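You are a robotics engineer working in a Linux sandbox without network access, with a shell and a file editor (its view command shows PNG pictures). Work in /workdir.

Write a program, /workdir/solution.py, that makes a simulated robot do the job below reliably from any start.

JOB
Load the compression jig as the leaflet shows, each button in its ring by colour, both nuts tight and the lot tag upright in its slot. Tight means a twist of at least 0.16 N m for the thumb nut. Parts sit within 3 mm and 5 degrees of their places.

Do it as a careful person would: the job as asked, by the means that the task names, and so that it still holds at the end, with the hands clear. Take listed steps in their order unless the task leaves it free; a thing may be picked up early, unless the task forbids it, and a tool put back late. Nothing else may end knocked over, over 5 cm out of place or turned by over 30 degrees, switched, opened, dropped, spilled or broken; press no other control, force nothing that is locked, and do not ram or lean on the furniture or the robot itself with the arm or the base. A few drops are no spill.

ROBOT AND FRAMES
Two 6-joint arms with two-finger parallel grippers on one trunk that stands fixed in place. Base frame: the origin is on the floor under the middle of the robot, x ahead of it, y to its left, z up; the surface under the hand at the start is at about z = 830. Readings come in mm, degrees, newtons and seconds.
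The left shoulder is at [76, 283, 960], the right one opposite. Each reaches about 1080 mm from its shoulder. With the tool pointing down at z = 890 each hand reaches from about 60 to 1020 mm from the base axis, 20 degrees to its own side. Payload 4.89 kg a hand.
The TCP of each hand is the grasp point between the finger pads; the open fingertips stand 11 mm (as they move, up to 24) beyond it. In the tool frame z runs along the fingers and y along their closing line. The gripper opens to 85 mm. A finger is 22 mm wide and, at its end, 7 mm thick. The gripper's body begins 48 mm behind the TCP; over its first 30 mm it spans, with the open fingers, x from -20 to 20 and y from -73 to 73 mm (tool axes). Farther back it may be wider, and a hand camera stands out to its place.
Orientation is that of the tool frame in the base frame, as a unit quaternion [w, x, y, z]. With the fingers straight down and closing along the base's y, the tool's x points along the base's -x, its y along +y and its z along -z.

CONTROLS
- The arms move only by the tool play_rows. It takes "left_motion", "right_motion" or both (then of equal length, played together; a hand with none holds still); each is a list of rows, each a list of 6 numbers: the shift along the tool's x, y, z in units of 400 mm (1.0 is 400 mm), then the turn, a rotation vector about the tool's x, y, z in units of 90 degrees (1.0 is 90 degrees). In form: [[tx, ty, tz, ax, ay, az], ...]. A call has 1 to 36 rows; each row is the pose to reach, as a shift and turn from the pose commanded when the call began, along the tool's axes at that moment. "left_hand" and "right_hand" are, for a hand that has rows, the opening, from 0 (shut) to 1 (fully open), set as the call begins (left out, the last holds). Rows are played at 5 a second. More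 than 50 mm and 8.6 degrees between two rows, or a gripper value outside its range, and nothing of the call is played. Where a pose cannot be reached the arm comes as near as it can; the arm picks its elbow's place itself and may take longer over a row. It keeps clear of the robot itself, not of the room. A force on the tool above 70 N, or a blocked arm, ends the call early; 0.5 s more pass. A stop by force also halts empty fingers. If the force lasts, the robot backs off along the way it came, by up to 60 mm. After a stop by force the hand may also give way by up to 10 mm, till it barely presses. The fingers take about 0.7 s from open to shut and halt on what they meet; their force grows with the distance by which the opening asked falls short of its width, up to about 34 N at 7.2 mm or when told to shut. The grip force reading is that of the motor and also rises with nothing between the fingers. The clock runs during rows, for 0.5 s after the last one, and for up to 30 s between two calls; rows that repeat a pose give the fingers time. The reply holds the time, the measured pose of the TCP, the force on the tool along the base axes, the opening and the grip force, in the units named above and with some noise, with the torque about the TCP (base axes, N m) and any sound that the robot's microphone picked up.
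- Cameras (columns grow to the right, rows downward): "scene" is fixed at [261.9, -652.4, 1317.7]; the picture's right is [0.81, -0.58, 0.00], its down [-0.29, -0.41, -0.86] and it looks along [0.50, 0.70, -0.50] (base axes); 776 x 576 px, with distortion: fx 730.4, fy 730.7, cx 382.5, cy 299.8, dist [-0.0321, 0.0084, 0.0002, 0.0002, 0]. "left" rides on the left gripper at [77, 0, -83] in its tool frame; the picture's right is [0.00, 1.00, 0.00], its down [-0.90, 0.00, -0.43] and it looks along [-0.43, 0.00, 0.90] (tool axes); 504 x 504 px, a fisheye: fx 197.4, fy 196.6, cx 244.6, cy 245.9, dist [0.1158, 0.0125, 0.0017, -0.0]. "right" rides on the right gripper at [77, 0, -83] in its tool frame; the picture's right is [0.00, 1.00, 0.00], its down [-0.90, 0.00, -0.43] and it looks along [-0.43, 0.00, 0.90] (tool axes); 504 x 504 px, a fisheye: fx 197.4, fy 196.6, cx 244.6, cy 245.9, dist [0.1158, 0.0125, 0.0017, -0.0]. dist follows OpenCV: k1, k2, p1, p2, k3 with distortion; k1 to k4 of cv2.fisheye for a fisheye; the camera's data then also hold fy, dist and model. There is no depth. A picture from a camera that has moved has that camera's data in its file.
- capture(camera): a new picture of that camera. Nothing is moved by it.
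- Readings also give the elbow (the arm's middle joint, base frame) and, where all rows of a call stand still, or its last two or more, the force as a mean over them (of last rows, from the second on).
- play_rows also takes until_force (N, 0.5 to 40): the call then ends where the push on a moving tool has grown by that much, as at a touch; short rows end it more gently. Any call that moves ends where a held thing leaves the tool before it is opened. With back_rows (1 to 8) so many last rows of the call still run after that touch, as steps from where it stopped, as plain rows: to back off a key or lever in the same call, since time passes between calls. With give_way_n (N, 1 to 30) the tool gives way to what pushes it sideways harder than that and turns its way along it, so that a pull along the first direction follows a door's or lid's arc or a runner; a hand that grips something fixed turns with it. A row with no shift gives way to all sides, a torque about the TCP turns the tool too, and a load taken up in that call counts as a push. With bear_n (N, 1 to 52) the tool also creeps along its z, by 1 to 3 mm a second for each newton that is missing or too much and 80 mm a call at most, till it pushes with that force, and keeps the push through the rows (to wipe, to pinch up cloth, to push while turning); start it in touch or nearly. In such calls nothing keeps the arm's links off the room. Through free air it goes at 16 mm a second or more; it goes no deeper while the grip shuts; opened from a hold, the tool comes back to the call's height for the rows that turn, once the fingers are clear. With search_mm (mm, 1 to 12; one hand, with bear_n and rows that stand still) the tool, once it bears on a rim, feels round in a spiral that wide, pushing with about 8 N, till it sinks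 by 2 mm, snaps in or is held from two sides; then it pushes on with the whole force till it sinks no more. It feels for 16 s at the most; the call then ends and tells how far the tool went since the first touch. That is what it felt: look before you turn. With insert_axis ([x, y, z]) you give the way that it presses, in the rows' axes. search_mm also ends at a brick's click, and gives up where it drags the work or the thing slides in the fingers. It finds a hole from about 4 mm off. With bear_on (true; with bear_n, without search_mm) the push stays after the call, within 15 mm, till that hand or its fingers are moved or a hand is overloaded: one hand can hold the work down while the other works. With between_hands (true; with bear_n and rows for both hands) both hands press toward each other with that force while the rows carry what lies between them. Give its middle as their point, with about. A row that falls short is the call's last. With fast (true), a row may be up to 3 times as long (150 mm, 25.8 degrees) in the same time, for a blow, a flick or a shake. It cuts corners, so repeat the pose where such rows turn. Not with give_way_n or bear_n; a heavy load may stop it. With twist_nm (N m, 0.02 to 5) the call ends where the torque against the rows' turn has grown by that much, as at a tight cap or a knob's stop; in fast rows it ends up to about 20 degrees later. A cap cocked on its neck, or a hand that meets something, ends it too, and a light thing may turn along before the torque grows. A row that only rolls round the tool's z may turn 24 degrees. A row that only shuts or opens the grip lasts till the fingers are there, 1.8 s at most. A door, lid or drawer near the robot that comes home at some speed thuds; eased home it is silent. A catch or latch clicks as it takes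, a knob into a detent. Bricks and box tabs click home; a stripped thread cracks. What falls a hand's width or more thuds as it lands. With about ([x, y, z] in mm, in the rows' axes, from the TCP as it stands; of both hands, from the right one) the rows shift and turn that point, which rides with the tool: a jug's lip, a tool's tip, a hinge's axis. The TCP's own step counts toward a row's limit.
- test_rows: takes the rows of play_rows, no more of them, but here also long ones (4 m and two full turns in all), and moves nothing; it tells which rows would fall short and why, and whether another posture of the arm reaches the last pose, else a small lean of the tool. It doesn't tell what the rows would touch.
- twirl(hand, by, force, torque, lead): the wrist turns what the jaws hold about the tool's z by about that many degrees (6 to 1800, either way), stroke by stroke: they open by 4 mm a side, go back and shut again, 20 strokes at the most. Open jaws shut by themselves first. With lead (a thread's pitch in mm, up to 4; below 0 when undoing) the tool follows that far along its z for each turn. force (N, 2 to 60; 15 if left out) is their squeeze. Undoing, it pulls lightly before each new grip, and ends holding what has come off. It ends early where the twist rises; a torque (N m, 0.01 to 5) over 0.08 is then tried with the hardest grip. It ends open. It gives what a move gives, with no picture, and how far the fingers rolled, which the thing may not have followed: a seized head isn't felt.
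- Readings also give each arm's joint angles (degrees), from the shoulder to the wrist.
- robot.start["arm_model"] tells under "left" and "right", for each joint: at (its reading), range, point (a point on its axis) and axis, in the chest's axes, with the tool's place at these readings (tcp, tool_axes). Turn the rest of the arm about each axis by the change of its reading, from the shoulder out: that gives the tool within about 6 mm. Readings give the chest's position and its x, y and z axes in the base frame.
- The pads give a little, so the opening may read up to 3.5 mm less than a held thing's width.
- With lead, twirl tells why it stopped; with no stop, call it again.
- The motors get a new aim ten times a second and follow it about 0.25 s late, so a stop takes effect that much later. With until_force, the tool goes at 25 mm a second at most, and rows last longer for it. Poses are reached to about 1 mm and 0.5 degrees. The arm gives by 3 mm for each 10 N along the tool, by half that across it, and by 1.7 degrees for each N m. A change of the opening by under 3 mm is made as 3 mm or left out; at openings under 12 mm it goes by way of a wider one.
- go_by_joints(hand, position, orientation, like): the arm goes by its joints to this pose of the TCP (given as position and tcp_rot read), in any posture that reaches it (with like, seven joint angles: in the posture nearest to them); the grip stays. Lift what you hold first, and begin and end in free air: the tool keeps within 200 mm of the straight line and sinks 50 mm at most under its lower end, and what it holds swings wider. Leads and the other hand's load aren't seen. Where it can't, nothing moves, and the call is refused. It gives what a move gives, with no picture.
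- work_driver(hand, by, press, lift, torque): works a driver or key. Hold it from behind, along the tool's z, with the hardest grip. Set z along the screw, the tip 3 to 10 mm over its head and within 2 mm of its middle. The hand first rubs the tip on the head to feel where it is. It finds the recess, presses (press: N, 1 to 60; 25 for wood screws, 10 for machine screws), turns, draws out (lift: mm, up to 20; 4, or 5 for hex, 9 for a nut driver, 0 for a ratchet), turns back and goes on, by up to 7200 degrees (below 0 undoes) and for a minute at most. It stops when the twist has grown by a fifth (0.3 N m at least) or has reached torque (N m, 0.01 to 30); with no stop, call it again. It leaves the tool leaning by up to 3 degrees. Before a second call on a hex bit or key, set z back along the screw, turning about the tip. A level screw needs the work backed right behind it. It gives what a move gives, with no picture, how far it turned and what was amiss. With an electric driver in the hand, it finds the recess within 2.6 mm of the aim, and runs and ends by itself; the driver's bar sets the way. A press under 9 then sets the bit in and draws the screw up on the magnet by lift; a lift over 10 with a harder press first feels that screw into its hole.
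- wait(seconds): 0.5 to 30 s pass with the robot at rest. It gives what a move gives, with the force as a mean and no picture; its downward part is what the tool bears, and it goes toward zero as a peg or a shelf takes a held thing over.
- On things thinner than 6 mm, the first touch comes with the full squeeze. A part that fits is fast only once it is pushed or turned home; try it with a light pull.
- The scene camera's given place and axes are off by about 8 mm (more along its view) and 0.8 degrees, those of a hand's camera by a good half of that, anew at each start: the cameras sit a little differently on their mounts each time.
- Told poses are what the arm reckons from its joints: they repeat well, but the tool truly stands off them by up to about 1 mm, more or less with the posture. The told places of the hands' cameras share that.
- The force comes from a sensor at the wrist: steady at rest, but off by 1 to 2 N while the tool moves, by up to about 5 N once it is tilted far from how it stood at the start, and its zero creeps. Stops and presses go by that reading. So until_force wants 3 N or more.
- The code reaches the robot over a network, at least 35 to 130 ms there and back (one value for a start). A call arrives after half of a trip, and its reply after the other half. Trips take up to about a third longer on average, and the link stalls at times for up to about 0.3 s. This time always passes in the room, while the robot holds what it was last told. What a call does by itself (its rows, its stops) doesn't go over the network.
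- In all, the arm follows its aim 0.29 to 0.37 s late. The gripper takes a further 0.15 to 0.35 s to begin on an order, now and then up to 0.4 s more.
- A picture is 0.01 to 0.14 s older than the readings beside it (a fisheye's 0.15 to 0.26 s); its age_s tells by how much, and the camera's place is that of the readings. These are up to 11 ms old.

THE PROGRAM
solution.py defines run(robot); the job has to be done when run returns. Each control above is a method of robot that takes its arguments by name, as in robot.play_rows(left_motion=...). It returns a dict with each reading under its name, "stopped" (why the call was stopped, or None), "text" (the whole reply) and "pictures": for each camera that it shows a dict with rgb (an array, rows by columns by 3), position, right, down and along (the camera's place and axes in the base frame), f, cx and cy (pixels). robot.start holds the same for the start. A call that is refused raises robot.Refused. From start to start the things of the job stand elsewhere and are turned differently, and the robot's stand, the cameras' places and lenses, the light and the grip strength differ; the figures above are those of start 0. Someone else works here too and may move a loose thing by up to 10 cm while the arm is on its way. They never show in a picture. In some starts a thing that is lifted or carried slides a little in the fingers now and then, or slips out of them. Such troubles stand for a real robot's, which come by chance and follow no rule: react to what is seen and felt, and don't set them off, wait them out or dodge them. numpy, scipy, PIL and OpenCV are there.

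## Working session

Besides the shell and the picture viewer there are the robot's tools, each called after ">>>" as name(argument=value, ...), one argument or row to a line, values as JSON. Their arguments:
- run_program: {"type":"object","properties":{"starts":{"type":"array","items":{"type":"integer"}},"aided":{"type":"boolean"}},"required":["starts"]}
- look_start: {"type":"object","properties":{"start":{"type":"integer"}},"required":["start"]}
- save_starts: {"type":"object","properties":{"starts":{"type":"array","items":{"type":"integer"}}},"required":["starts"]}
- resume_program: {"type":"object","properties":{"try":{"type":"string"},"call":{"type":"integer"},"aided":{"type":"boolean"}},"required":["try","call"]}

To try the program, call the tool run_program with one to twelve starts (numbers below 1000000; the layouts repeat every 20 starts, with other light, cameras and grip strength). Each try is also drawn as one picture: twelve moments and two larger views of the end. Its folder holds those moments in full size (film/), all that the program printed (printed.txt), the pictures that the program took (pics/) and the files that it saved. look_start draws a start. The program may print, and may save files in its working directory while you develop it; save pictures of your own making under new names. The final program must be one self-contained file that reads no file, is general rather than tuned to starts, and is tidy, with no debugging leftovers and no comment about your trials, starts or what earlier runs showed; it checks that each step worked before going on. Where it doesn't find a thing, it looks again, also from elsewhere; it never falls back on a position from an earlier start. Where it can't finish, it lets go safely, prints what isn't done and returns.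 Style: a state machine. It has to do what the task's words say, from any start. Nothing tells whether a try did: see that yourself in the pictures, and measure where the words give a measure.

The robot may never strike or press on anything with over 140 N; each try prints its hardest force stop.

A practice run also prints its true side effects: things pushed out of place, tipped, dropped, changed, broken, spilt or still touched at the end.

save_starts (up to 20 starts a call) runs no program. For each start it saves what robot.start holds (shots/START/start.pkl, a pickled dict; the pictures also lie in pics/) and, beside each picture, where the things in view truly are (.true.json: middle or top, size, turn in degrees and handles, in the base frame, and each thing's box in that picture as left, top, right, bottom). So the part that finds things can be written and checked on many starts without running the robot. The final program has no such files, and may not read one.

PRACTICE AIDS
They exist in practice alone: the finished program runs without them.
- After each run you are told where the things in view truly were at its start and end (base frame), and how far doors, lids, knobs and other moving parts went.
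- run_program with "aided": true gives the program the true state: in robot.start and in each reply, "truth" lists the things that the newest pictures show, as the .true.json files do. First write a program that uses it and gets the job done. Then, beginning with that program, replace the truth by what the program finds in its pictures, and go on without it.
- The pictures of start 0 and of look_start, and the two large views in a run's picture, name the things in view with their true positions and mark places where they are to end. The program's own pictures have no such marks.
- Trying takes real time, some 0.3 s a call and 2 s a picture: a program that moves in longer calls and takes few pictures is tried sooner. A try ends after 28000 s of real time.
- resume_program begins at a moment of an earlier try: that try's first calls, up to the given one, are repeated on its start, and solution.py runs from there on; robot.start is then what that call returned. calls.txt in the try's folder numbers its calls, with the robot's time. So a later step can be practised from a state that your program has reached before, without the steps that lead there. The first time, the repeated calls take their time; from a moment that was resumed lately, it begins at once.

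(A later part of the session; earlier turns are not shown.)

```bash
cd /workdir; cat dev/src/e_round.py dev/src/f_bench.py; cat dev/hook.py
```

```text
def resting_height(kind, lean):
    """How high a leaning round part's middle lies over what its low edge rests on."""
    return kind.width / 2 * np.sin(np.radians(lean)) + kind.rim / 2 * np.cos(np.radians(lean))


def resting_poses(kind, near, floors, tumbled=False):
    """Ways for a part to rest over a point: flat on a floor or leaning from the lowest.

    A round one that has tumbled may also stand on its edge, and a nut may lie upside down.
    """
    def about(z, R):
        return Pose(np.array([*near[:2], z]) + R[:, 2] * kind.rim / 2, R)

    if not kind.round:
        floors = [max(min(floors), TRAY)] if kind is TAG else floors
        return [Pose.level(*near[:2], floor + kind.height, yaw) for floor in floors for yaw in range(-90, 90, 6)]
    poses = [Pose.level(*near[:2], floor + kind.height) for floor in floors]
    poses += [about(min(floors) + resting_height(kind, lean), turn(heading(direction) * lean))
              for lean in (20, 32, 44) for direction in range(0, 360, 30)]
    if kind is NUT:
        poses += [about(floor + kind.rim / 2, turn((0, 180, 0))) for floor in floors]
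    elif tumbled:
        poses += [about(floor + kind.width / 2, turn(UP * yaw) @ turn((0, 90, 0)))
                  for floor in floors for yaw in range(0, 180, 15)]
    return poses


def fit_score(view, kind, pose):
    """How well the part's outline fits, from about 0 to 1."""
    outline = kind.outline_in(pose)
    directions = view.match(outline, pose, np.zeros((1, 3)))[0]
    return float(directions * (0.5 + 0.5 * support([view], outline, pose, within=0.5)))


def refine(views, kind, guess):
    """A guessed pose fitted to the views, keeping its way of resting.

    A leaning spacer is judged by the two best views of its face, which is a mirror when seen aslant.
    """
    def face_on(view):
        return unit(view.camera.p - guess.p) @ guess.R[:, 2]

    leaning = 1 < guess.tilt < STEEP
    if leaning and kind is SPACER:
        views = sorted(views, key=face_on)[-2:]
    swing = 8 if leaning or kind is FALLEN_TAG else 0.01
    play = (LOOSE, LOOSE, 0.2 + swing / 8, swing, swing, 0.01 if leaning else 10)
    pose = align(views, kind.outline_in(guess), guess, play, (2, 1.5, 1.5))
    scores = [fit_score(view, kind, pose) for view in views]
    score = (np.mean(scores) + min(scores)) / 2
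    if leaning:
        score *= min(1, max(map(face_on, views)) / 0.6) ** 2 * (13 < pose.tilt < 60)
    return Sighting(kind, pose, score)


def best_guesses(views, kind, poses, shifts):
    """Each of the poses, shifted to where it fits best; the best of them first."""
    guesses = []
    for pose in poses:
        scores = sum(view.match(kind.outline_in(pose), pose, shifts) for view in views)
        guesses.append((scores.max(), pose.shifted(shifts[scores.argmax()])))
    return [guess for _, guess in sorted(guesses, key=lambda guess: -guess[0])]


def locate(views, kind, poses, within):
    """The part in the pose that fits best, from among these poses shifted a little."""
    guesses = best_guesses(views, kind, poses, level_grid((0, 0), within, within, 0).reshape(-1, 3))
    fits = [refine(views, kind, guess) for low, high in ((0, 1), (1, STEEP), (STEEP, 91))
            for guess in [guess for guess in guesses if low <= guess.tilt < high][:3]]
    return max(fits, key=lambda fit: fit.score + 0.02 * (fit.pose.tilt < 1) + 0.07 * fit.on_edge)


def locate_seated(views, kind, seat):
    """A part in or near its seat; a nut may stand high, a platen may lean and the tag may be cocked."""
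    shifts = level_grid((0, 0), 8, 8, 0).reshape(-1, 3)
    shifts = np.vstack([shifts + z * UP for z in ((0, 3, 6, 9) if kind is NUT else (0,))])
    poses = [seat @ cocked(angle) for angle in range(-30, 31, 5)] if kind is TAG else [seat]
    guess = best_guesses(views, kind, poses, shifts)[0]
    swing = 0.01 if kind.round else 3
    play = (2, 2, 0.3 if kind in (SPACER, BUTTON) else 2, swing, swing, swing)
    pose = align(views, kind.outline, guess, play, (2, 1.5, 1.5))
    if kind is TAG:  # its edges show only the turn in its own plane well
        along, _, up = pose.R[:, 2] @ seat.R
        pose = Pose(pose.p, seat.R @ turn((0, np.degrees(np.arctan2(along, up)), 0)))
    return Sighting(kind, pose, np.mean([fit_score(view, kind, pose) for view in views]))


def tag_yaws(jig):
    """The tool's yaws for two views along the slot and one across it."""
    return wrap(jig.yaw, 180) - 25, wrap(jig.yaw, 180) + 25, wrap(jig.yaw + 90, 180)


def sits_right(part, seat):
    """Whether a part is down in its seat; the slot sets the tag's place along it, but lets it lean."""
    along, across, high = seat.local(part.pose.p)
    return np.hypot(0 if part.kind is TAG else along, across) < 2.2 and high < 3.5 and part.pose.tilt < 4


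def hue_and_saturation(colours):
    hsv = cv2.cvtColor(np.array(colours, np.float32, ndmin=3), cv2.COLOR_RGB2HSV)
    return hsv[..., 0].squeeze(), hsv[..., 1].squeeze()


def face_colours(views, part):
    """The colour of a round part's top face in each view."""
    points = part.pose.apply(circle((part.kind.width + part.kind.bore) / 4, 24).points)
    return [np.median(view.colours(points), axis=0) for view in views]


def most_saturated(colours):
    return max(map(hue_and_saturation, colours), key=lambda colour: colour[1])


def button_colour(views, button):
    """The name of a button's colour; glare pales its top, but not its side."""
    colours = [min(face_colours(views, button), key=np.max)]
    side = circle(BUTTON.width / 2, 36, z=-BUTTON.height / 2, side=True)
    points, outward = button.pose.apply(side.points), side.facing[:, 0] @ button.pose.R.T
    lit = np.vstack([view.colours(points)[(outward * unit(view.camera.p - points)).sum(1) > 0.28]
                     for view in views])
    if len(lit):
        colours.append(np.median(lit, axis=0))
    hue, saturation = most_saturated(colours)
    if saturation < (0.33 if 10 < hue < 85 else 0.17):
        return "white"
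    if hue < 22 or hue > 290:
        return "red" if saturation > 0.47 else "pink"
    return "yellow" if hue < 85 else "green" if hue < 165 else "blue"


def hollow(views, part):
    """Whether a view shows a dark hole well inside the part's top face."""
    inside = part.pose.apply(level_grid((0, 0), 9, 9, 0).reshape(-1, 3))
    inside = inside[np.linalg.norm(inside - part.pose.p, axis=1) < part.kind.width / 2 - 6]
    face = part.pose.apply(circle(part.kind.width / 2 - 2.5, 24).points)
    return min(view.colours(inside).sum(1).min() / np.median(view.colours(face).sum(1))
               for view in views) < 0.55


def identify_round(views, near, rests, kinds=(SPACER, BUTTON), within=9):
    """The round part near a point, if there is one; a button with a hole is a nut.

    rests gives the poses in which a kind of part may rest over a point. Of a part on its edge
    only the size shows, and that it stands clear of other things.
    """
    found = max((locate(views, kind, rests(kind, near), within) for kind in kinds),
                key=lambda sighting: sighting.score)
    if found.on_edge:
        around = clutter(views, found.middle + circle(found.kind.width / 2 + 9, 36).points[None])
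        return found if found.score > 0.2 and around.mean() < 0.33 else None
    if found.kind is BUTTON and hollow(views, found):
        found = locate(views, NUT, rests(NUT, near), within)
    if found.kind is BUTTON:
        found.colour = button_colour(views, found)
        return found if found.score > 0.35 else None
    hue, saturation = most_saturated(face_colours(views, found))
    metal = saturation > 0.3 and 25 < hue < 70 if found.kind is NUT else saturation < 0.3
    least = 0.3 if found.kind is NUT or found.level else 0.19
    return found if metal and found.score > least and hollow(views, found) else None


def tag_coloured(colours, hue_limit=26):
    hue, saturation = hue_and_saturation(colours)
    return (hue > 9) & (hue < hue_limit) & (saturation > 0.38)


def tag_share(views, pose, points, hue_limit=26):
    """How much of the tag's colour shows at these points of its frame."""
    return float(np.mean([tag_coloured(view.colours(pose.apply(points)), hue_limit) for view in views]))


def identify_tag(views, near, rests, kind):
    """The tag near a point, standing or fallen: its outline fits, and its colour ends there."""
    tag = locate(views, kind, rests(kind, near), 15)
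    plain = [(x, 0, z) for x in range(-15, 16, 3) for z in (-1, -3, -6)]
    if kind is FALLEN_TAG:
        tag.pose = max(tag.pose, tag.pose @ HALF_TURN, key=lambda pose: lettering(views, pose))
        plain = level_grid((-12, 0), 6, 15, 0, 3).reshape(-1, 3)
    around = tag_share(views, tag.pose, circle(45, 36).points, hue_limit=50)
    return tag if tag.score > 0.3 and tag_share(views, tag.pose, plain) > 0.5 and around < 0.33 else None


def lettering(views, pose):
    """How much the white lettering pales the top half of a fallen tag in this pose."""
    points = pose.apply(level_grid((10, 0), 7, 14, 0).reshape(-1, 3))
    return np.mean([1 - hue_and_saturation(view.colours(points))[1] for view in views])


def likely_places(view, z):
    """Where a view suggests a part at about this height, as (strength, kind, point)."""
    grid = level_grid(view.camera.p, 270, 270, z)
    edges = edge_field(view.plan(grid), 3.0) * view.shows(grid)[..., None].astype(np.float32)
    places = []
    for kind in (SPACER, BUTTON):
        ring, angle = annulus(kind.width / 2, 1.2)
        response = (cv2.filter2D(edges[..., 0], -1, ring * np.cos(2 * angle))
                    + cv2.filter2D(edges[..., 1], -1, ring * np.sin(2 * angle)))
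        places += [(response[r, c], kind, grid[r, c]) for r, c in peaks(response, 0.24, 10)]

    for kind, rise, size, least in ((TAG, 25, 3.5, 0.08), (FALLEN_TAG, -8, 6, 0.3)):
        coarse = grid[::2, ::2] + rise * UP
        tinted = (tag_coloured(view.plan(coarse).clip(0, 255)) & view.shows(coarse)).astype(np.float32)
        response = cv2.GaussianBlur(tinted, (0, 0), size) - cv2.GaussianBlur(tinted, (0, 0), 3 * size)
        places += [(response[r, c], kind, coarse[r, c]) for r, c in peaks(response, least, 10)]
    return places


def loose_parts(views, rests):
    """The round parts and the tag that two or more of these views agree on."""
    places = [(*place, view) for view in views for place in likely_places(view, TRAY + 5)]
    found, tried = [], []
    for _, kind, point, view in sorted(places, key=lambda place: -place[0]):
        if any(k is kind and gap(point, p) < 9 for k, p in tried):
            continue
        if not any(k is kind and v is not view and gap(point, p) < 14 for _, k, p, v in places):
            continue
        tried.append((kind, point))
        showing = [v for v in views if v.shows(level_grid(point, 14, 14, point[2], 14)).all()]
        showing.sort(key=lambda v: gap(v.camera.p, point))
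        showing = showing[:2] + [v for v in showing[2:3] if gap(v.camera.p, point) < 220]
        if len(showing) >= 2:
            found.append(identify_round(showing, point, rests, (kind,)) if kind.round
                         else identify_tag(showing, point, rests, kind))
    return distinct(filter(None, found), 14)


def clutter(views, points):
    """How rough the bench looks at the points; 1 where no view shows it."""
    total = count = 0
    for view in views:
        seen = view.shows(points) & (np.linalg.norm((points - view.camera.p)[..., :2], axis=-1) < 280)
        total = total + seen * sample(view.roughness, view.project(points))
        count = count + seen
    return np.where(count > 0, total / np.maximum(count, 1), 1.0)


# --------------------------------------------------------------- the bench

class Bench:
    """What is known of the bench: the jig, the loose parts, and where there is room."""

    def __init__(self):
        self.views = []
        self.jig = None
        self.deck = BASE_TOP
        self.stock = []
        self.done = []
        self.tumbled = False
        self.front, self.back = 0.0, np.inf

    def complete(self, step):
        self.done.append(step)
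        self.tumbled = False

    def forget(self, point, within=12):
        self.stock = [part for part in self.stock if gap(part.middle, point) > within]

    def note(self, parts):
        """Take parts into the stock, unless they are seated or far from the work area."""
        seats = [(self.jig @ step.seat).p for step in self.done]
        for part in parts:
            self.forget(part.middle)
            seated = any(np.linalg.norm(part.pose.p - seat) < 6 for seat in seats)
            if not seated and self.front - 250 < part.middle[0] < self.back + 120:
                self.stock.append(part)

    def measure(self):
        """Take the depth of the work area from the parts that were clearly seen."""
        clear = [part for part in self.stock if part.score > 0.5 and part.level]
        places = [part.middle[0] for part in clear] + [self.jig.p[0]]
        self.front, self.back = min(places), max(places)
        self.stock, stock = [], self.stock
        self.note(stock)

    def floors_at(self, point):
        """The heights of what a part at this point may be lying on."""
        tops = [(Sighting(PLATEN, self.jig, 1), {self.deck, self.deck + BUTTON.height}),
                (Sighting(JIG, self.jig, 1), {BASE_TOP})]
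        tops += [(part, {part.pose.p[2]}) for part in self.stock if part.kind is PLATEN]
        floors = set()
        for top, heights in tops:
            if top.overlaps(point):
                floors |= heights
            if top.overlaps(point, -6):
                return sorted(floors)
        return sorted(floors | {BENCH, TRAY})

    def rests(self, kind, point):
        return resting_poses(kind, point, self.floors_at(point), self.tumbled)

    def astray(self, part):
        """Whether a part is in the way on the jig, or may roll off."""
        return part.on_edge or part.score > 0.3 and Sighting(JIG, self.jig, 1).overlaps(part.middle)

    def tall_things(self):
        """Points that the upper parts of the fingers have to stay away from."""
        posts = list(self.jig.apply([(-POST_X, 0, 0), (POST_X, 0, 0)]))
        return posts + [part.middle for part in self.stock if part.kind is TAG]

    def clear_spots(self, kind, near):
        """Level poses on the bare bench with room for a part and the fingers, the nearest first."""
        spacing = 3
        grid = level_grid(((self.front + self.back) / 2, 0), (self.back - self.front) / 2 + 200, 620,
                          BENCH, spacing)
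        taken = cv2.blur(clutter(self.views, grid), (3, 3)) > 0.25
        for thing in self.stock + [Sighting(JIG, self.jig, 1)]:
            x, y, _ = np.moveaxis(abs(thing.pose.local(grid)), 2, 0)
            margin = 40 if thing.kind is JIG else 8
            taken |= (x < thing.kind.length / 2 + margin) & (y < thing.kind.width / 2 + margin)
        room = np.ones(((kind.length + 50) // spacing, (kind.width + 50) // spacing), np.uint8)
        free = cv2.dilate(taken.astype(np.uint8), room) == 0
        free &= (grid[..., 0] > self.jig.p[0] - 260) & (grid[..., 0] < self.back - 60) & (abs(grid[..., 1]) < 520)
        spots = sorted(grid[::3, ::3][free[::3, ::3]], key=lambda spot: gap(spot, near))
        return [Pose.level(*spot[:2], BENCH + kind.height, 90) for spot in spots]


# ------------------------------------------------------------------ grasps

LEANS = {TAG: (0, -12, 12, -24, 24, -34, 34, -42, 42), PLATEN: (0, -8, 8, -15, 15, -22, 22)}


def grasp_pose(part, yaw, aside=0.0, lean=0.0):
    """The tool's pose that has the fingers at their depth on either side of a part."""
    kind = part.kind
    on_bench = (part.level or part.on_edge) and part.middle[2] - resting_height(kind, part.pose.tilt) < BENCH + 7
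    lowest = (BENCH if on_bench or kind is FALLEN_TAG else TRAY) + 1.0
    lowest += FINGER_WIDTH / 2 * np.sin(np.radians(abs(lean)))
    tips = max(part.middle[2] + kind.rim / 2 - kind.depth, lowest)
    tool = Pose.downward(*(part.middle + aside * heading(yaw))[:2], tips, yaw)
    return tool @ Pose(R=turn((0, lean, 0))) @ Pose((0, 0, -finger_reach(kind.width)))


def plain_hold(kind):
    """The pose in the tool's frame of an upright part that is taken from straight above."""
    return Pose.downward(0, 0, finger_reach(kind.width) - kind.depth)


def grasp_opening(kind):
    return kind.width + 14


def both_ways(yaw):
    """The yaws along this line that the wrist can take with the camera not at the back."""
    yaw = wrap(yaw, 180)
    return [way for way in (yaw, yaw - np.copysign(180, yaw)) if abs(way) < YAW_LIMIT]


def grasp_cost(part, grasp, views, tall_things):
    """How much seems to be in the way of the fingers."""
    inner, outer = part.kind.width / 2 + 5, grasp_opening(part.kind) / 2 + 11
    pad = level_grid((0, (inner + outer) / 2), FINGER_WIDTH / 2 + 1, (outer - inner) / 2, 0, 2)
    under_tool = Pose.level(*grasp.p[:2], part.middle[2] - 2, grasp.yaw)
    cost = np.mean(clutter(views, under_tool.apply(np.vstack([pad, -pad]))) ** 2)
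    for x, y, _ in under_tool.local(tall_things):
        cost += abs(x) < 22 and 8 < abs(y) < 75
    return cost + 0.01 * abs(grasp.yaw) / 90 + 0.004 * gap(grasp.p, part.middle)


def grasps(part, views, tall_things):
    """The ways to take a part, the best first."""
    if part.kind is FALLEN_TAG:
        return [grasp_pose(part, yaw, aside) for aside in (0, 7, -7, 14, -14) for yaw in both_ways(part.pose.yaw)]
    if not part.kind.round:
        return [grasp_pose(part, yaw, lean=lean) for lean in LEANS[part.kind] for yaw in both_ways(part.pose.yaw)]
    if not part.level:
        x, y, _ = part.pose.R[:, 2]
        across = np.degrees(np.arctan2(y, x))
        return [grasp_pose(part, yaw, aside) for swing, aside in ((0, 0), (15, 0), (-15, 0), (0, 4), (0, -4))
                for yaw in both_ways(across + swing)]
    asides = (0,) if part.kind is NUT else (0, -3, 3)
    options = [grasp_pose(part, yaw, aside) for yaw in range(-90, 91, 10) for aside in asides]
    return sorted(options, key=lambda grasp: grasp_cost(part, grasp, views, tall_things))


def in_tool(tool, part, level=False):
    """A part's pose in the tool's frame; a round part takes the tool's yaw."""
    R = part.pose.R
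    if part.kind.round:
        axis = UP if level else R[:, 2]
        along = unit(np.cross(tool.R[:, 1], axis))
        R = np.c_[along, np.cross(axis, along), axis]
    return tool.inverse() @ Pose(part.pose.p, R)


def locate_held(view, kind, expected):
    """A held part that may have slid down or turned between the pads; expected is in the tool's frame.

    A button's turn is left out: its plain outline doesn't tell it, and it drops flat anyway.
    """
    tool = view.tool
    pivot = Pose((0, 0, finger_reach(kind.width) - kind.depth / 2))
    slides = np.arange(-2, kind.depth, 0.5)
    guesses = []
    for angle in (0,) if kind is BUTTON else range(-40, 41, 8) if kind.round else range(-12, 13, 3):
        pose = tool @ pivot @ Pose(R=turn((0, angle, 0))) @ pivot.inverse() @ expected
        scores = view.match(kind.outline, pose, -np.outer(slides, UP)) - 0.01 * abs(slides) - 0.005 * abs(angle)
        guesses.append((scores.max(), pose.shifted(-slides[scores.argmax()] * UP)))
    guess = max(guesses, key=lambda option: option[0])[1]
    swing = 0.01 if kind is BUTTON else 2
    play = (0.2, 0.2, 0.5, swing, swing, 0.01) if kind.round else (LOOSE, LOOSE, 2, swing, swing, swing)
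    pose = align([view], kind.outline, guess, play, (2, 1.5, 1.5))
    return Sighting(kind, pose, fit_score(view, kind, pose))




# ===== dev hooks =====
import pickle as _pk, time as _tm, traceback as _tb
np.set_printoptions(precision=1,suppress=True,linewidth=200)
_CAP=1100; _LOG=[]; _F=open('trace.txt','w'); _S={'state':'','job':None,'truth':None}
def _p(*a): print(*a,file=_F,flush=True)
class _Robot:
    def __init__(s,r): s.r=r; s.start=r.start; s.Refused=r.Refused; s.n=0
    def __getattr__(s,name):
        def call(**k):
            if s.n>=_CAP or _tm.process_time()>1500: raise SystemExit('dev cap reached')
            out=getattr(s.r,name)(**k); s.n+=1
            if name=='capture': _S['pic']=out['pictures'][k['camera']]; _S['truth']=out.get('truth')
            else:
                h=k.get('hand') or ('left' if 'left_motion' in k else 'right'); st=out['stopped'] or ''
                _p('   %d %s %s'%(s.n,name[:5],h[0]),np.array(out[h+'_position']),'w',out[h+'_grip_width'],'F',np.array(out[h+'_contact_force']),{a:b for a,b in k.items() if a in('bear_n','search_mm','until_force')} or '',out.get('fingers rolled',''),'TOUCH' if 'as was asked' in st else st[:200])
            return out
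        return call
_look=Hand.look
def _look2(self):
    v=_look(self); j=_S['job']; v.n=len(_LOG)
    _LOG.append(dict(hand=self.name,pic={k:x for k,x in _S['pic'].items() if k!='rgb'},p=self.pose.p,opening=self.opening,state=_S['state'],step=j.steps.index(j.step) if j.step else -1,truth=_S['truth'],call=j.robot.n,
        held=None if j.held is None else (j.held.p.copy(),j.held.R.copy()),kind=j.part and j.part.kind.name))
    return v
Hand.look=_look2
def _f(s): return 'None' if s is None else '%s %s %s tilt %.0f yaw %.1f s %.2f'%(s.kind.name,s.colour or '',s.middle,s.pose.tilt,s.pose.yaw,s.score)
def _wrap(name):
    f=getattr(Job,name)
    def g(self):
        _S['state']=name; _p('== %s [%s] view %d cpu %.0f'%(name.upper(),self.step,len(_LOG),_tm.process_time()))
        try: return f(self)
        except Setback as e: _p('!! SETBACK',e); raise
        finally:
            if name in('survey','search'):
                if self.bench.jig: _p('  jig',self.bench.jig.p,'%.2f'%self.bench.jig.yaw)
                for s in self.bench.stock: _p('  stock',_f(s))
            if name=='find' and self.step.kind is PLATEN: _p('  part',_f(self.part))
            if name in('pick','carry') and self.held is not None: _p('  held',self.held.p,'tilt %.1f'%self.held.tilt)
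    setattr(Job,name,g)
for _s in State:
    if _s is not State.DONE: _wrap(_s.name.lower())
def _trace(name):
    f=globals()[name]
    def g(*a,**k):
        r=f(*a,**k)
        if _S['state'] not in('survey','search'): _p('    %s ->'%name,_f(r))
        return r
    globals()[name]=g
for _n in('identify_round','identify_tag','locate_held','locate_seated'): _trace(_n)
_jip=Job.track_jig
def _jip2(self,views):
    j=self.bench.jig; sp=support(views,LOADED_JIG.outline,j,within=1.5); r=_jip(self,views)
    _p('    jig %s %.2f'%(r,sp),self.bench.jig.p[:2],'%.2f'%self.bench.jig.yaw,'truth',[(t['centre'],t['tilt']) for t in _S['truth'] or [] if gap(t['centre'],views[0].tool.p)<25 and t['centre'][2]>POST_TOP]); return r
Job.track_jig=_jip2
def run(robot):
    j=Job(_Robot(robot)); _S['job']=j
    try: j.run()
    finally:
        _p('END cpu %.0f'%_tm.process_time())
        _pk.dump(dict(log=_LOG,eyes={h.name:[(m.p,m.R) for m in(h.eye.told_mount,h.eye.mount)] for h in j.hands},jig=j.bench.jig and (j.bench.jig.p,j.bench.jig.R)),open('log.pkl','wb'))
```

>>> run_program(
  starts=[62,86,67,70,61,80],
  aided=true,
)

```text
start 62: the program ran to its end; ended at 1168 s after 378 calls; force stops 0; side effects: none; picture: runs/045_start62/film.png
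truly, at the start (base frame, mm): compression jig middle [828.0, 187.0, 865.0], turned 171.0 degrees; steel spacer middle [592.0, 283.0, 835.0], turned 141.0 degrees; steel spacer middle [699.0, 469.0, 843.0], turned 144.0 degrees; test button middle [937.0, 433.0, 836.0], turned -107.0 degrees; test button middle [779.0, 408.0, 844.0], turned 61.0 degrees; test button middle [635.0, 486.0, 836.0], turned -96.0 degrees; platen middle [773.0, -62.0, 850.0], turned -97.0 degrees; steel spacer middle [606.0, 107.0, 835.0], turned -97.0 degrees; steel spacer middle [631.0, 47.0, 835.0], turned 75.0 degrees; test button middle [798.0, 325.0, 844.0], turned -90.0 degrees; test button middle [867.0, 352.0, 844.0], turned 5.0 degrees; test button middle [857.0, 574.0, 836.0], turned 105.0 degrees; platen middle [861.0, -72.0, 850.0], turned -97.0 degrees; lot tag middle [854.0, -197.0, 859.0], turned -7.0 degrees; thumb nut middle [722.0, -253.0, 838.0], turned -95.0 degrees; thumb nut middle [815.0, -303.0, 838.0], turned -174.0 degrees
truly, at the end (base frame, mm): compression jig middle [828.0, 187.0, 865.0], turned 171.0 degrees; test button middle [793.0, 193.0, 854.0], turned -54.0 degrees; platen middle [828.0, 187.0, 864.0], turned 171.0 degrees; steel spacer middle [763.0, 197.0, 873.0], turned -165.0 degrees; steel spacer middle [763.0, 197.0, 853.0], turned 16.0 degrees; test button middle [864.0, 182.0, 875.0], turned -138.0 degrees; test button middle [828.0, 187.0, 875.0], turned -3.0 degrees; test button middle [793.0, 193.0, 875.0], turned 96.0 degrees; platen middle [828.0, 186.0, 885.0], turned -9.0 degrees; lot tag middle [896.0, 224.0, 869.0], turned -8.0 degrees; thumb nut middle [763.0, 197.0, 898.0], turned -55.0 degrees; thumb nut middle [893.0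, 177.0, 898.0], turned -154.0 degrees; parts board middle [790.0, 390.0, 834.0], turned -90.0 degrees

start 86: the program ran to its end; ended at 1320 s after 427 calls; force stops 0; side effects: none; picture: runs/045_start86/film.png
truly, at the start (base frame, mm): compression jig middle [780.0, 100.0, 865.0], turned -90.0 degrees; steel spacer middle [870.0, 131.0, 835.0], turned 20.0 degrees; steel spacer middle [629.0, 400.0, 835.0], turned 162.0 degrees; test button middle [834.0, 316.0, 844.0], turned -91.0 degrees; test button middle [778.0, 317.0, 844.0], turned -91.0 degrees; test button middle [664.0, 344.0, 840.0], turned 38.0 degrees; platen middle [753.0, -130.0, 850.0], turned -84.0 degrees; steel spacer middle [899.0, 210.0, 835.0], turned -105.0 degrees; steel spacer middle [603.0, 62.0, 835.0], turned -85.0 degrees; test button middle [756.0, 231.0, 844.0], turned -6.0 degrees; test button middle [809.0, 249.0, 844.0], turned -115.0 degrees; test button middle [802.0, 430.0, 843.0], turned 9.0 degrees; platen middle [841.0, -121.0, 850.0], turned -84.0 degrees; lot tag middle [861.0, -245.0, 859.0], turned 6.0 degrees; thumb nut middle [701.0, -272.0, 842.0], turned 113.0 degrees; thumb nut middle [665.0, -343.0, 838.0], turned -180.0 degrees
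truly, at the end (base frame, mm): compression jig middle [780.0, 100.0, 865.0], turned -90.0 degrees; steel spacer middle [780.0, 166.0, 853.0], turned 109.0 degrees; steel spacer middle [780.0, 34.0, 853.0], turned -118.0 degrees; test button middle [781.0, 136.0, 854.0], turned -1.0 degrees; test button middle [780.0, 100.0, 854.0], turned -31.0 degrees; test button middle [780.0, 64.0, 854.0], turned 169.0 degrees; platen middle [780.0, 100.0, 885.0], turned 90.0 degrees; steel spacer middle [780.0, 166.0, 873.0], turned 155.0 degrees; steel spacer middle [780.0, 34.0, 873.0], turned 135.0 degrees; test button middle [780.0, 136.0, 875.0], turned -6.0 degrees; test button middle [780.0, 100.0, 875.0], turned -55.0 degrees; test button middle [781.0, 64.0, 875.0], turned -49.0 degrees; platen middle [780.0, 100.0, 864.0], turned -90.0 degrees; lot tag middle [734.0, 161.0, 869.0], turned 90.0 degrees; thumb nut middle [780.0, 34.0, 898.0], turned 61.0 degrees; thumb nut middle [780.0, 166.0, 898.0], turned 145.0 degrees

start 67: the program ran to its end; ended at 1266 s after 413 calls; force stops 0; side effects: none; picture: runs/045_start67/film.png
truly, at the start (base frame, mm): compression jig middle [780.0, 50.0, 865.0], turned -90.0 degrees; steel spacer middle [779.0, 449.0, 835.0], turned -89.0 degrees; steel spacer middle [891.0, 126.0, 835.0], turned 168.0 degrees; test button middle [854.0, 290.0, 844.0], turned -90.0 degrees; test button middle [745.0, 255.0, 844.0], turned -32.0 degrees; test button middle [749.0, 332.0, 844.0], turned 89.0 degrees; platen middle [783.0, -164.0, 850.0], turned -91.0 degrees; steel spacer middle [690.0, 295.0, 840.0], turned -90.0 degrees; steel spacer middle [654.0, 314.0, 835.0], turned -174.0 degrees; test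 button middle [718.0, 187.0, 844.0], turned 146.0 degrees; test button middle [845.0, 203.0, 844.0], turned -24.0 degrees; test button middle [940.0, 335.0, 836.0], turned 15.0 degrees; platen middle [871.0, -165.0, 850.0], turned -91.0 degrees; lot tag middle [877.0, -290.0, 859.0], turned -1.0 degrees; thumb nut middle [679.0, -297.0, 838.0], turned -145.0 degrees; thumb nut middle [770.0, -404.0, 838.0], turned 65.0 degrees
truly, at the end (base frame, mm): compression jig middle [780.0, 50.0, 865.0], turned -90.0 degrees; steel spacer middle [780.0, 116.0, 853.0], turned 11.0 degrees; steel spacer middle [780.0, 116.0, 873.0], turned -152.0 degrees; platen middle [780.0, 49.0, 864.0], turned -90.0 degrees; test button middle [780.0, 86.0, 875.0], turned -104.0 degrees; test button middle [781.0, 49.0, 875.0], turned 146.0 degrees; test button middle [781.0, 14.0, 875.0], turned 76.0 degrees; platen middle [781.0, 50.0, 885.0], turned -90.0 degrees; lot tag middle [735.0, 111.0, 869.0], turned 90.0 degrees; thumb nut middle [780.0, -16.0, 898.0], turned 140.0 degrees; thumb nut middle [780.0, 116.0, 898.0], turned 15.0 degrees; parts board middle [790.0, 290.0, 834.0], turned -90.0 degrees
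white button at +0 mm, 0 mm over the base: the fingers are empty

start 70: the program ran to its end; ended at 1555 s after 526 calls; force stops 0; side effects: none; picture: runs/045_start70/film.png
truly, at the start (base frame, mm): compression jig middle [780.0, 100.0, 865.0], turned -90.0 degrees; steel spacer middle [844.0, 234.0, 843.0], turned -99.0 degrees; steel spacer middle [873.0, 48.0, 835.0], turned -77.0 degrees; test button middle [864.0, 350.0, 844.0], turned -179.0 degrees; test button middle [751.0, 395.0, 844.0], turned 75.0 degrees; test button middle [688.0, 442.0, 841.0], turned 148.0 degrees; platen middle [722.0, -117.0, 850.0], turned -92.0 degrees; steel spacer middle [700.0, 207.0, 835.0], turned 2.0 degrees; steel spacer middle [624.0, 102.0, 835.0], turned 44.0 degrees; test button middle [799.0, 224.0, 842.0], turned 30.0 degrees; test button middle [892.0, 275.0, 842.0], turned 49.0 degrees; test button middle [858.0, 483.0, 836.0], turned -153.0 degrees; platen middle [810.0, -121.0, 850.0], turned -92.0 degrees; lot tag middle [813.0, -246.0, 859.0], turned -2.0 degrees; thumb nut middle [591.0, -263.0, 838.0], turned -63.0 degrees; thumb nut middle [873.0, -326.0, 838.0], turned 123.0 degrees
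truly, at the end (base frame, mm): compression jig middle [780.0, 100.0, 865.0], turned -90.0 degrees; steel spacer middle [780.0, 166.0, 853.0], turned -166.0 degrees; platen middle [781.0, 100.0, 864.0], turned -90.0 degrees; steel spacer middle [780.0, 166.0, 873.0], turned -96.0 degrees; platen middle [780.0, 100.0, 885.0], turned -90.0 degrees; lot tag middle [734.0, 163.0, 869.0], turned 90.0 degrees; thumb nut middle [780.0, 166.0, 898.0], turned -44.0 degrees; thumb nut middle [780.0, 34.0, 898.0], turned 112.0 degrees; parts board middle [790.0, 340.0, 834.0], turned -90.0 degrees
red button at -36 mm, 20 mm over the base: stopped in row 3 (left hand): the held thing left the tool; the commanded pose is now the measured one

start 61: the program ran to its end; ended at 1270 s after 415 calls; force stops 0; side effects: none; picture: runs/045_start61/film.png
truly, at the start (base frame, mm): compression jig middle [710.0, -13.0, 865.0], turned 102.0 degrees; steel spacer middle [539.0, 214.0, 835.0], turned 75.0 degrees; steel spacer middle [540.0, 22.0, 835.0], turned -112.0 degrees; test button middle [810.0, 141.0, 836.0], turned -85.0 degrees; test button middle [698.0, 240.0, 844.0], turned -90.0 degrees; test button middle [632.0, 363.0, 840.0], turned 84.0 degrees; platen middle [654.0, -230.0, 850.0], turned -90.0 degrees; steel spacer middle [583.0, 29.0, 835.0], turned -162.0 degrees; steel spacer middle [793.0, 409.0, 835.0], turned -2.0 degrees; test button middle [657.0, 126.0, 843.0], turned -142.0 degrees; test button middle [742.0, 135.0, 844.0], turned 103.0 degrees; test button middle [687.0, 361.0, 841.0], turned 131.0 degrees; platen middle [742.0, -230.0, 850.0], turned -90.0 degrees; lot tag middle [750.0, -355.0, 859.0], turned 0.0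 degrees; thumb nut middle [456.0, -252.0, 838.0], turned -14.0 degrees; thumb nut middle [692.0, -428.0, 838.0], turned -162.0 degrees
truly, at the end (base frame, mm): compression jig middle [710.0, -13.0, 865.0], turned 102.0 degrees; steel spacer middle [697.0, 51.0, 873.0], turned -13.0 degrees; platen middle [710.0, -13.0, 864.0], turned 102.0 degrees; steel spacer middle [697.0, 52.0, 853.0], turned 80.0 degrees; steel spacer middle [723.0, -78.0, 873.0], turned -50.0 degrees; test button middle [717.0, -49.0, 875.0], turned 175.0 degrees; test button middle [710.0, -13.0, 875.0], turned 5.0 degrees; test button middle [703.0, 22.0, 875.0], turned 78.0 degrees; platen middle [710.0, -13.0, 885.0], turned 102.0 degrees; lot tag middle [767.0, -64.0, 869.0], turned -78.0 degrees; thumb nut middle [723.0, -78.0, 898.0], turned -58.0 degrees; thumb nut middle [697.0, 52.0, 898.0], turned -172.0 degrees; parts board middle [690.0, -255.0, 840.0], turned -90.0 degrees; parts board middle [690.0, 240.0, 834.0], turned -90.0 degrees
spacer at +66 mm, 20 mm over the base: the fingers are empty

start 80: the program ran to its end; ended at 1264 s after 559 calls; force stops 0; side effects: none; picture: runs/045_start80/film.png
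truly, at the start (base frame, mm): compression jig middle [764.0, 113.0, 865.0], turned 171.0 degrees; steel spacer middle [878.0, 507.0, 835.0], turned 15.0 degrees; steel spacer middle [579.0, 216.0, 835.0], turned 25.0 degrees; test button middle [792.0, 414.0, 844.0], turned -121.0 degrees; test button middle [718.0, 396.0, 844.0], turned -78.0 degrees; test button middle [618.0, 437.0, 844.0], turned -105.0 degrees; platen middle [703.0, -87.0, 850.0], turned -92.0 degrees; steel spacer middle [626.0, 126.0, 835.0], turned -8.0 degrees; steel spacer middle [637.0, 181.0, 835.0], turned 152.0 degrees; test button middle [712.0, 276.0, 842.0], turned -163.0 degrees; test button middle [849.0, 331.0, 836.0], turned 19.0 degrees; test button middle [760.0, 471.0, 844.0], turned -78.0 degrees; platen middle [791.0, -89.0, 850.0], turned -92.0 degrees; lot tag middle [795.0, -215.0, 859.0], turned -2.0 degrees; thumb nut middle [541.0, -285.0, 838.0], turned -32.0 degrees; thumb nut middle [677.0, -308.0, 838.0], turned -74.0 degrees
truly, at the end (base frame, mm): compression jig middle [750.0, 116.0, 865.0], turned 170.0 degrees; steel spacer middle [878.0, 507.0, 835.0], turned 15.0 degrees; steel spacer middle [684.0, 128.0, 853.0], turned -22.0 degrees; test button middle [584.0, 64.0, 836.0], turned 160.0 degrees; test button middle [718.0, 396.0, 844.0], turned -78.0 degrees; test button middle [618.0, 437.0, 844.0], turned -105.0 degrees; platen middle [703.0, -87.0, 850.0], turned -92.0 degrees; steel spacer middle [700.0, 124.0, 857.0], turned -63.0 degrees; steel spacer middle [814.0, 105.0, 853.0], turned 92.0 degrees; test button middle [712.0, 276.0, 842.0], turned -163.0 degrees; test button middle [849.0, 331.0, 836.0], turned 19.0 degrees; test button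 middle [760.0, 471.0, 844.0], turned -78.0 degrees; platen middle [791.0, -89.0, 850.0], turned -92.0 degrees; lot tag middle [795.0, -215.0, 859.0], turned -2.0 degrees; thumb nut middle [541.0, -285.0, 838.0], turned -32.0 degrees; thumb nut middle [677.0, -308.0, 838.0], turned -74.0 degrees
spacer at -66 mm, 0 mm over the base: the fingers are empty
spacer at +66 mm, 0 mm over the base: stopped in row 2 (left hand): the held thing left the tool; the commanded pose is now the measured one
spacer at +66 mm, 0 mm over the base: stopped in row 1 (left hand): the held thing left the tool; the commanded pose is now the measured one
spacer at +66 mm, 0 mm over the base: it does not sit right
pink button at -36 mm, 0 mm over the base: the part stops 52 mm over its seat and 0 mm beside it
pink button at -36 mm, 0 mm over the base: the part stops 52 mm over its seat and 0 mm beside it
pink button at -36 mm, 0 mm over the base: the part stops 55 mm over its seat and 0 mm beside it
pink button at -36 mm, 0 mm over the base: the part stops 52 mm over its seat and 0 mm beside it
pink button at -36 mm, 0 mm over the base: the part stops 52 mm over its seat and 0 mm beside it
pink button at -36 mm, 0 mm over the base: the part stops 52 mm over its seat and 0 mm beside it
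pink button at -36 mm, 0 mm over the base: the part stops 52 mm over its seat and 1 mm beside it
pink button at -36 mm, 0 mm over the base: the part stops 52 mm over its seat and 1 mm beside it
pink button at -36 mm, 0 mm over the base: giving up at SEARCH
Not done: pink button at -36 mm, 0 mm over the base
Not done: white button at +0 mm, 0 mm over the base
Not done: blue button at +36 mm, 0 mm over the base
Not done: platen at +0 mm, 12 mm over the base
Not done: spacer at -66 mm, 20 mm over the base
Not done: spacer at +66 mm, 20 mm over the base
Not done: red button at -36 mm, 20 mm over the base
Not done: yellow button at +0 mm, 20 mm over the base
Not done: green button at +36 mm, 20 mm over the base
Not done: platen at +0 mm, 33 mm over the base
Not done: thumb nut at -66 mm, 41 mm over the base
Not done: thumb nut at +66 mm, 41 mm over the base
Not done: lot tag at -62 mm, 0 mm over the base
```

```bash
cd /workdir; grep -n "" runs/045_start80/trace.txt | sed -n 1,260p | cut -c1-220 | grep -v "stock" | sed -n 35,260p
```

```text
35:   63 play_ r [ 431.2 -400.  1080.4] w 85.2 F [ 0.3 -0.1 -0.6]   
36:   64 play_ l [760.1 117.1 964.4] w 85.2 F [-0.7  0.2  0.2]   
37:   66 play_ l [760.6 116.4 966.3] w 85.2 F [ 0.1  0.1 -0.1]   
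38:   68 play_ l [760.9 117.2 966. ] w 85.2 F [-0.1  0.  -0.2]   
39:   70 play_ l [ 720.7  156.7 1006.2] w 85.2 F [0.2 0.1 0. ]   
40:   72 play_ l [719.8  76.7 946.1] w 85.2 F [0.  0.5 0. ]   
41:  jig [764.1 113.3 848. ] 170.77
61:== NEXT [None] view 34 cpu 83
62:== FIND [spacer at -66 mm, 0 mm over the base] view 34 cpu 83
63:   74 play_ l [720.   76.6 965.9] w 85.2 F [ 0.1  0.4 -0.4]   
64:   75 play_ l [637.5 180.3 965.8] w 85.2 F [ 0.  -0.7  0. ]   
65:   77 play_ l [637.7 180.3 966. ] w 85.2 F [ 0.1 -0.3  0.1]   
66:    identify_round -> spacer  [637.  180.8 834.4] tilt 0 yaw 1.2 s 0.82
67:== PICK [spacer at -66 mm, 0 mm over the base] view 36 cpu 83
68:   79 play_ l [636.9 181.2 966. ] w 34.1 F [0.1 0.  0.3]   
69:   80 play_ l [636.6 180.1 855. ] w 34.1 F [ 0.1 -0.2  0.2] {'until_force': 4.0}  
70:   81 play_ l [636.6 180.1 855. ] w 0.0 F [-0.1  0.1  0.3]   
71:   82 play_ l [636.1 180.5 942.7] w 0.0 F [0.1 0.1 0. ]   
72:!! SETBACK the fingers are empty
73:  held [-0.8  0.  15.9] tilt 0.1
74:== RECOVER [spacer at -66 mm, 0 mm over the base] view 36 cpu 83
75:   83 play_ l [636.1 180.4 942.6] w 0.0 F [ 0.2  0.3 -0.3]   
76:   84 play_ l [635.9 180.5 965.7] w 0.0 F [-0.2 -0.1 -0.1]   
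77:== SEARCH [spacer at -66 mm, 0 mm over the base] view 36 cpu 83
78:   85 play_ l [ 576.7  171.1 1009.9] w 84.7 F [ 0.6  0.5 -0.3]   
79:   87 play_ l [ 675.8  170.6 1010.2] w 84.7 F [-0.1  0.4  0.1]   
80:   89 play_ l [ 676.2  179.8 1010.6] w 84.7 F [ 0.   0.1 -0.4]   
81:   91 play_ l [ 676.1  190.9 1009.9] w 84.7 F [ 0.  -0.2  0.2]   
82:   93 play_ l [ 576.   190.8 1010.3] w 84.7 F [ 0.4 -0.1  0.2]   
83:  jig [764.1 113.3 848. ] 170.77
105:== NEXT [spacer at -66 mm, 0 mm over the base] view 41 cpu 102
106:== FIND [spacer at -66 mm, 0 mm over the base] view 41 cpu 102
107:   95 play_ l [792.2 107.9 966.1] w 84.7 F [-0.2  0.4  0.1]   
108:   97 play_ l [792.8 108.4 966.6] w 84.7 F [-0.2  0.1 -0.2]   
109:   99 play_ l [792.  108.4 965.9] w 84.7 F [0.1 0.2 0.2]   
110:   101 play_ l [792.1 108.3 966. ] w 84.7 F [-0.1 -0.1  0.3]   
111:    identify_round -> None
112:== FIND [spacer at -66 mm, 0 mm over the base] view 45 cpu 103
113:   103 play_ l [756.7 114.2 965.7] w 84.7 F [ 0.4 -0.2 -0.1]   
114:   105 play_ l [756.5 114.2 965.8] w 84.7 F [-0.3  0.1  0.2]   
115:   107 play_ l [756.5 113.5 966.1] w 84.7 F [0.1 0.1 0.4]   
116:   109 play_ l [756.8 113.5 966.1] w 84.7 F [0.1 0.2 0. ]   
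117:    identify_round -> None
118:== FIND [spacer at -66 mm, 0 mm over the base] view 49 cpu 104
119:   111 play_ l [578.1 139.6 965.4] w 84.7 F [0.4 0.2 0.2]   
120:   113 play_ l [577.9 139.3 965.6] w 84.7 F [-0.1  0.1 -0.2]   
121:    identify_round -> spacer  [577.6 139.  834.4] tilt 0 yaw 0.0 s 0.83
122:== PICK [spacer at -66 mm, 0 mm over the base] view 51 cpu 105
123:   115 play_ l [578.  139.4 966.5] w 34.1 F [ 0.  -0.2 -0.2]   
124:   116 play_ l [577.2 138.8 854.9] w 34.1 F [0.2 0.1 0.2] {'until_force': 4.0}  
125:   117 play_ l [577.2 138.8 854.9] w 19.7 F [ 0.3 -0.1  0.1]   
126:   118 play_ l [577.4 138.7 942. ] w 19.7 F [-0.1 -0.1 -0.3]   
127:  held [-0.5  0.  15.8] tilt 0.0
128:== CARRY [spacer at -66 mm, 0 mm over the base] view 51 cpu 105
129:   119 play_ l [828.2 101.6 941.6] w 19.7 F [-0.3 -0.1 -0.3]   
130:    locate_held -> spacer  [828.7 101.8 921. ] tilt 1 yaw -9.2 s 0.63
131:    jig True 0.90 [764.1 113.3] 170.77 truth [([829.0, 101.0, 922.0], 0)]
132:  held [-0.5  0.2 15.9] tilt 0.3
133:== FIT [spacer at -66 mm, 0 mm over the base] view 52 cpu 105
134:   121 play_ l [829.  102.4 942.7] w 19.7 F [-0.2 -0.2 -0.1]   
135:   122 play_ l [829.1 102.  872.4] w 19.7 F [-0.5  0.2  1.1] {'until_force': 4.0}  TOUCH
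136:   123 play_ l [829.1 102.  872.4] w 31.7 F [-0.2  0.2  0.4]   
137:   124 play_ l [828.9 102.  966.1] w 31.7 F [ 0.   0.  -0.3]   
138:== NEXT [spacer at -66 mm, 0 mm over the base] view 52 cpu 105
139:== FIND [spacer at +66 mm, 0 mm over the base] view 52 cpu 105
140:   125 play_ l [579.4 217.  965.9] w 85.2 F [ 0.4 -0.5  0.2]   
141:   127 play_ l [579.5 216.5 966. ] w 85.2 F [-0.1 -0.1  0.1]   
142:    identify_round -> spacer  [579.5 216.6 834.5] tilt 0 yaw 0.4 s 0.84
143:== PICK [spacer at +66 mm, 0 mm over the base] view 54 cpu 105
144:   129 play_ l [579.4 216.5 966. ] w 34.3 F [ 0.2 -0.1 -0.2]   
145:   130 play_ l [579.7 216.1 854.9] w 34.3 F [ 0.  -0.3  0.5] {'until_force': 4.0}  
146:   131 play_ l [579.7 216.1 854.9] w 19.2 F [ 0.1 -0.2  0.4]   
147:   132 play_ l [579.8 216.2 942.3] w 19.2 F [ 0.2  0.  -0.5]   
148:  held [-0.2  0.  15.7] tilt 0.0
149:== CARRY [spacer at +66 mm, 0 mm over the base] view 54 cpu 105
150:   133 play_ l [698.7 124.3 942.4] w 19.2 F [-0.1  0.2  0.1]   
151:    locate_held -> spacer  [699.  124.4 921.9] tilt 1 yaw -9.1 s 0.54
152:    jig True 1.00 [764.1 113.3] 170.77 truth [([699.0, 124.0, 922.0], 0)]
153:  held [-0.1  0.2 15.8] tilt 0.4
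154:== FIT [spacer at +66 mm, 0 mm over the base] view 55 cpu 105
155:   135 play_ l [698.7 124.3 942.4] w 19.2 F [-0.1  0.1 -0.2]   
156:   136 play_ l [699.3 123.9 901.5] w 7.9 F [-0.3 -0.2  1.5] {'until_force': 4.0}  stopped in row 2 (left hand): the held thing left the tool; the commanded pose is now the measured one
157:!! SETBACK stopped in row 2 (left hand): the held thing left the tool; the commanded pose is now the measured one
158:== RECOVER [spacer at +66 mm, 0 mm over the base] view 55 cpu 105
159:   137 play_ l [699.3 123.9 901.5] w 7.9 F [ 0.2 -0.5  0.4]   
160:   138 play_ l [699.6 124.5 933.9] w 7.7 F [  4.6  -0.5 -18.1]   
161:== CARRY [spacer at +66 mm, 0 mm over the base] view 55 cpu 105
162:   139 play_ l [698.9 124.3 941.8] w 7.7 F [  4.4  -0.5 -17.8]   
163:   140 play_ l [699.1 124.  942.8] w 7.7 F [  4.2  -0.3 -18.3]   
164:    locate_held -> spacer  [699.3 124.1 922.8] tilt 1 yaw -9.1 s 0.21
165:    jig False 0.12 [764.1 113.3] 170.77 truth []
166:   142 play_ l [698.7 123.3 974.6] w 0.0 F [-0.5 -0.1  0.2]   stopped in row 1 (left hand): the held thing left the tool; the commanded pose is now the measured one
167:!! SETBACK stopped in row 1 (left hand): the held thing left the tool; the commanded pose is now the measured one
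168:  held [-0.2  0.3 15.3] tilt 0.3
169:== RECOVER [spacer at +66 mm, 0 mm over the base] view 56 cpu 105
170:   143 play_ l [698.8 123.3 974.6] w 0.0 F [ 0.2  0.1 -0.2]   
171:== CHECK [spacer at +66 mm, 0 mm over the base] view 56 cpu 105
172:   144 play_ l [699.2 123.5 966. ] w 85.2 F [0.2 0.4 0.1]   
173:   146 play_ l [698.9 124.1 966. ] w 85.2 F [ 0.1  0.  -0.2]   
174:    jig True 0.67 [764.2 114.1] 170.25 truth []
175:    locate_seated -> spacer  [707.4 127.1 852.6] tilt 0 yaw 170.2 s 0.13
176:== SEARCH [spacer at +66 mm, 0 mm over the base] view 58 cpu 105
177:   148 play_ l [ 638.4  115.2 1009.8] w 85.2 F [ 0.   0.  -0.1]   
178:   150 play_ l [ 739.8  115.6 1009.5] w 85.2 F [-0.2  0.1  0.1]   
179:   152 play_ l [ 738.9  125.  1010.3] w 85.2 F [ 0.  -0.3 -0.1]   
180:   154 play_ l [ 739.5  135.4 1010. ] w 85.2 F [ 0.  -0.1  0.1]   
181:   156 play_ l [ 639.   134.8 1010. ] w 85.2 F [ 0.6  0.3 -0.3]   
182:  jig [764.2 114.1 848. ] 170.25
202:== NEXT [spacer at +66 mm, 0 mm over the base] view 63 cpu 129
203:== FIND [spacer at +66 mm, 0 mm over the base] view 63 cpu 129
204:   158 play_ l [626.4 126.8 966. ] w 85.2 F [-0.2 -0.2  0.4]   
205:   160 play_ l [626.3 126.8 965.9] w 85.2 F [ 0.1 -0.3  0.3]   
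206:    identify_round -> spacer  [625.8 126.6 834.6] tilt 0 yaw -2.0 s 0.83
207:== PICK [spacer at +66 mm, 0 mm over the base] view 65 cpu 130
208:   162 play_ l [625.6 126.1 965.7] w 34.3 F [0.1 0.3 0.4]   
209:   163 play_ l [625.7 126.6 855.7] w 34.3 F [0.  0.1 0.5] {'until_force': 4.0}  
210:   164 play_ l [625.7 126.7 855.6] w 19.7 F [0.  0.  0.2]   
211:   165 play_ l [625.6 127.2 943. ] w 19.7 F [-0.3 -0.1 -0.4]   
212:  held [-0.   0.  16.4] tilt 0.3
213:== CARRY [spacer at +66 mm, 0 mm over the base] view 65 cpu 130
214:   166 play_ l [698.9 124.8 942.6] w 19.7 F [-0.2 -0.2 -0.3]   
215:    locate_held -> spacer  [699.1 124.9 921.4] tilt 1 yaw -9.6 s 0.48
216:    jig True 0.74 [764.2 114.1] 170.25 truth [([699.0, 125.0, 922.0], 0)]
217:  held [-0.1  0.2 16.5] tilt 0.3
218:== FIT [spacer at +66 mm, 0 mm over the base] view 66 cpu 130
219:   168 play_ l [699.7 125.7 942.4] w 19.7 F [-0.2 -0.3  0. ]   
220:   169 play_ l [699.6 124.8 882.5] w 19.7 F [0.  0.  0.1] {'until_force': 4.0}  TOUCH
221:   170 play_ l [699.5 125.1 881.7] w 19.7 F [ 0.6 -0.7  7.5] {'bear_n': 8}  
222:   171 play_ l [699.4 124.8 881.8] w 19.7 F [0.7 0.9 4.4]   
223:   172 play_ l [699.5 124.8 880.9] w 19.7 F [-0.1  0.2  0. ] {'until_force': 4.0}  TOUCH
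224:   173 play_ l [699.5 124.9 879.6] w 19.7 F [ 1.2 -0.8  7.6] {'bear_n': 8}  
225:   174 play_ l [699.5 124.6 879.6] w 19.7 F [1.6 1.  4.1]   
226:   175 play_ l [699.4 124.6 879.1] w 19.2 F [-0.1  0.2 -0.2] {'until_force': 4.0}  TOUCH
227:   176 play_ l [699.5 124.6 879.2] w 31.7 F [0.  0.1 0.1]   
228:   177 play_ l [699.2 125.  965.8] w 31.7 F [ 0.3 -0.1 -0.4]   
229:== NEXT [spacer at +66 mm, 0 mm over the base] view 66 cpu 130
230:== FIND [pink button at -36 mm, 0 mm over the base] view 66 cpu 130
231:   178 play_ l [792.1 413.9 966.1] w 85.2 F [-0.3  0.1 -0.2]   
232:   180 play_ l [792.3 413.9 965.8] w 85.2 F [-0.1 -0.2 -0.2]   
233:    identify_round -> button pink [792.2 414.4 844.1] tilt 0 yaw -2.2 s 0.80
234:== PICK [pink button at -36 mm, 0 mm over the base] view 68 cpu 130
235:   182 play_ l [792.4 413.7 966. ] w 43.2 F [0.1 0.2 0.1]   
236:   183 play_ l [792.4 414.6 863.3] w 43.2 F [-0.2  0.2  0.4] {'until_force': 4.0}  
237:   184 play_ l [792.5 414.6 863.4] w 27.6 F [ 0.  -0.1  1.4]   
238:   185 play_ l [792.6 415.2 942.3] w 27.6 F [-0.2  0.1 -0.5]   
239:  held [-0.1  0.  12.9] tilt 0.3
240:== CARRY [pink button at -36 mm, 0 mm over the base] view 68 cpu 130
241:   186 play_ l [799.4 107.9 941.5] w 27.6 F [ 0.   0.4 -0.2]   
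242:    locate_held -> button  [799.5 107.9 921.4] tilt 0 yaw -9.9 s 0.44
243:    jig True 0.69 [764.2 114.1] 170.25 truth [([799.0, 108.0, 923.0], 1)]
244:  held [-0.1  0.  13.8] tilt 0.0
245:== FIT [pink button at -36 mm, 0 mm over the base] view 69 cpu 130
246:   188 play_ l [799.3 107.7 943.9] w 27.6 F [ 0.   0.2 -0.5]   
247:   189 play_ l [799.6 108.2 926.1] w 27.6 F [-0.8  0.4  1.5] {'until_force': 4.0}  TOUCH
248:!! SETBACK the part stops 52 mm over its seat and 0 mm beside it
249:== RECOVER [pink button at -36 mm, 0 mm over the base] view 69 cpu 130
250:   190 play_ l [799.7 108.1 926.2] w 27.6 F [-0.2 -0.4  0.8]   
251:   191 play_ l [799.5 108.2 943.3] w 27.6 F [ 0.  -0.1 -0.4]   
252:== CARRY [pink button at -36 mm, 0 mm over the base] view 69 cpu 130
253:   192 play_ l [799.5 108.3 943.4] w 27.6 F [-0.3 -0.1 -0.5]   
254:    locate_held -> button  [799.6 108.3 923.4] tilt 0 yaw -9.9 s 0.44
255:    jig True 0.71 [764.2 114.1] 170.25 truth [([799.0, 108.0, 925.0], 1)]
256:  held [-0.1  0.  13.8] tilt 0.0
257:== FIT [pink button at -36 mm, 0 mm over the base] view 70 cpu 130
258:   194 play_ l [800.1 107.6 943.3] w 27.6 F [-0.2 -0.3 -0.3]   
259:   195 play_ l [799.7 107.6 926.3] w 27.6 F [0.  0.4 1.5] {'until_force': 4.0}  TOUCH
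260:!! SETBACK the part stops 52 mm over its seat and 0 mm beside it
```

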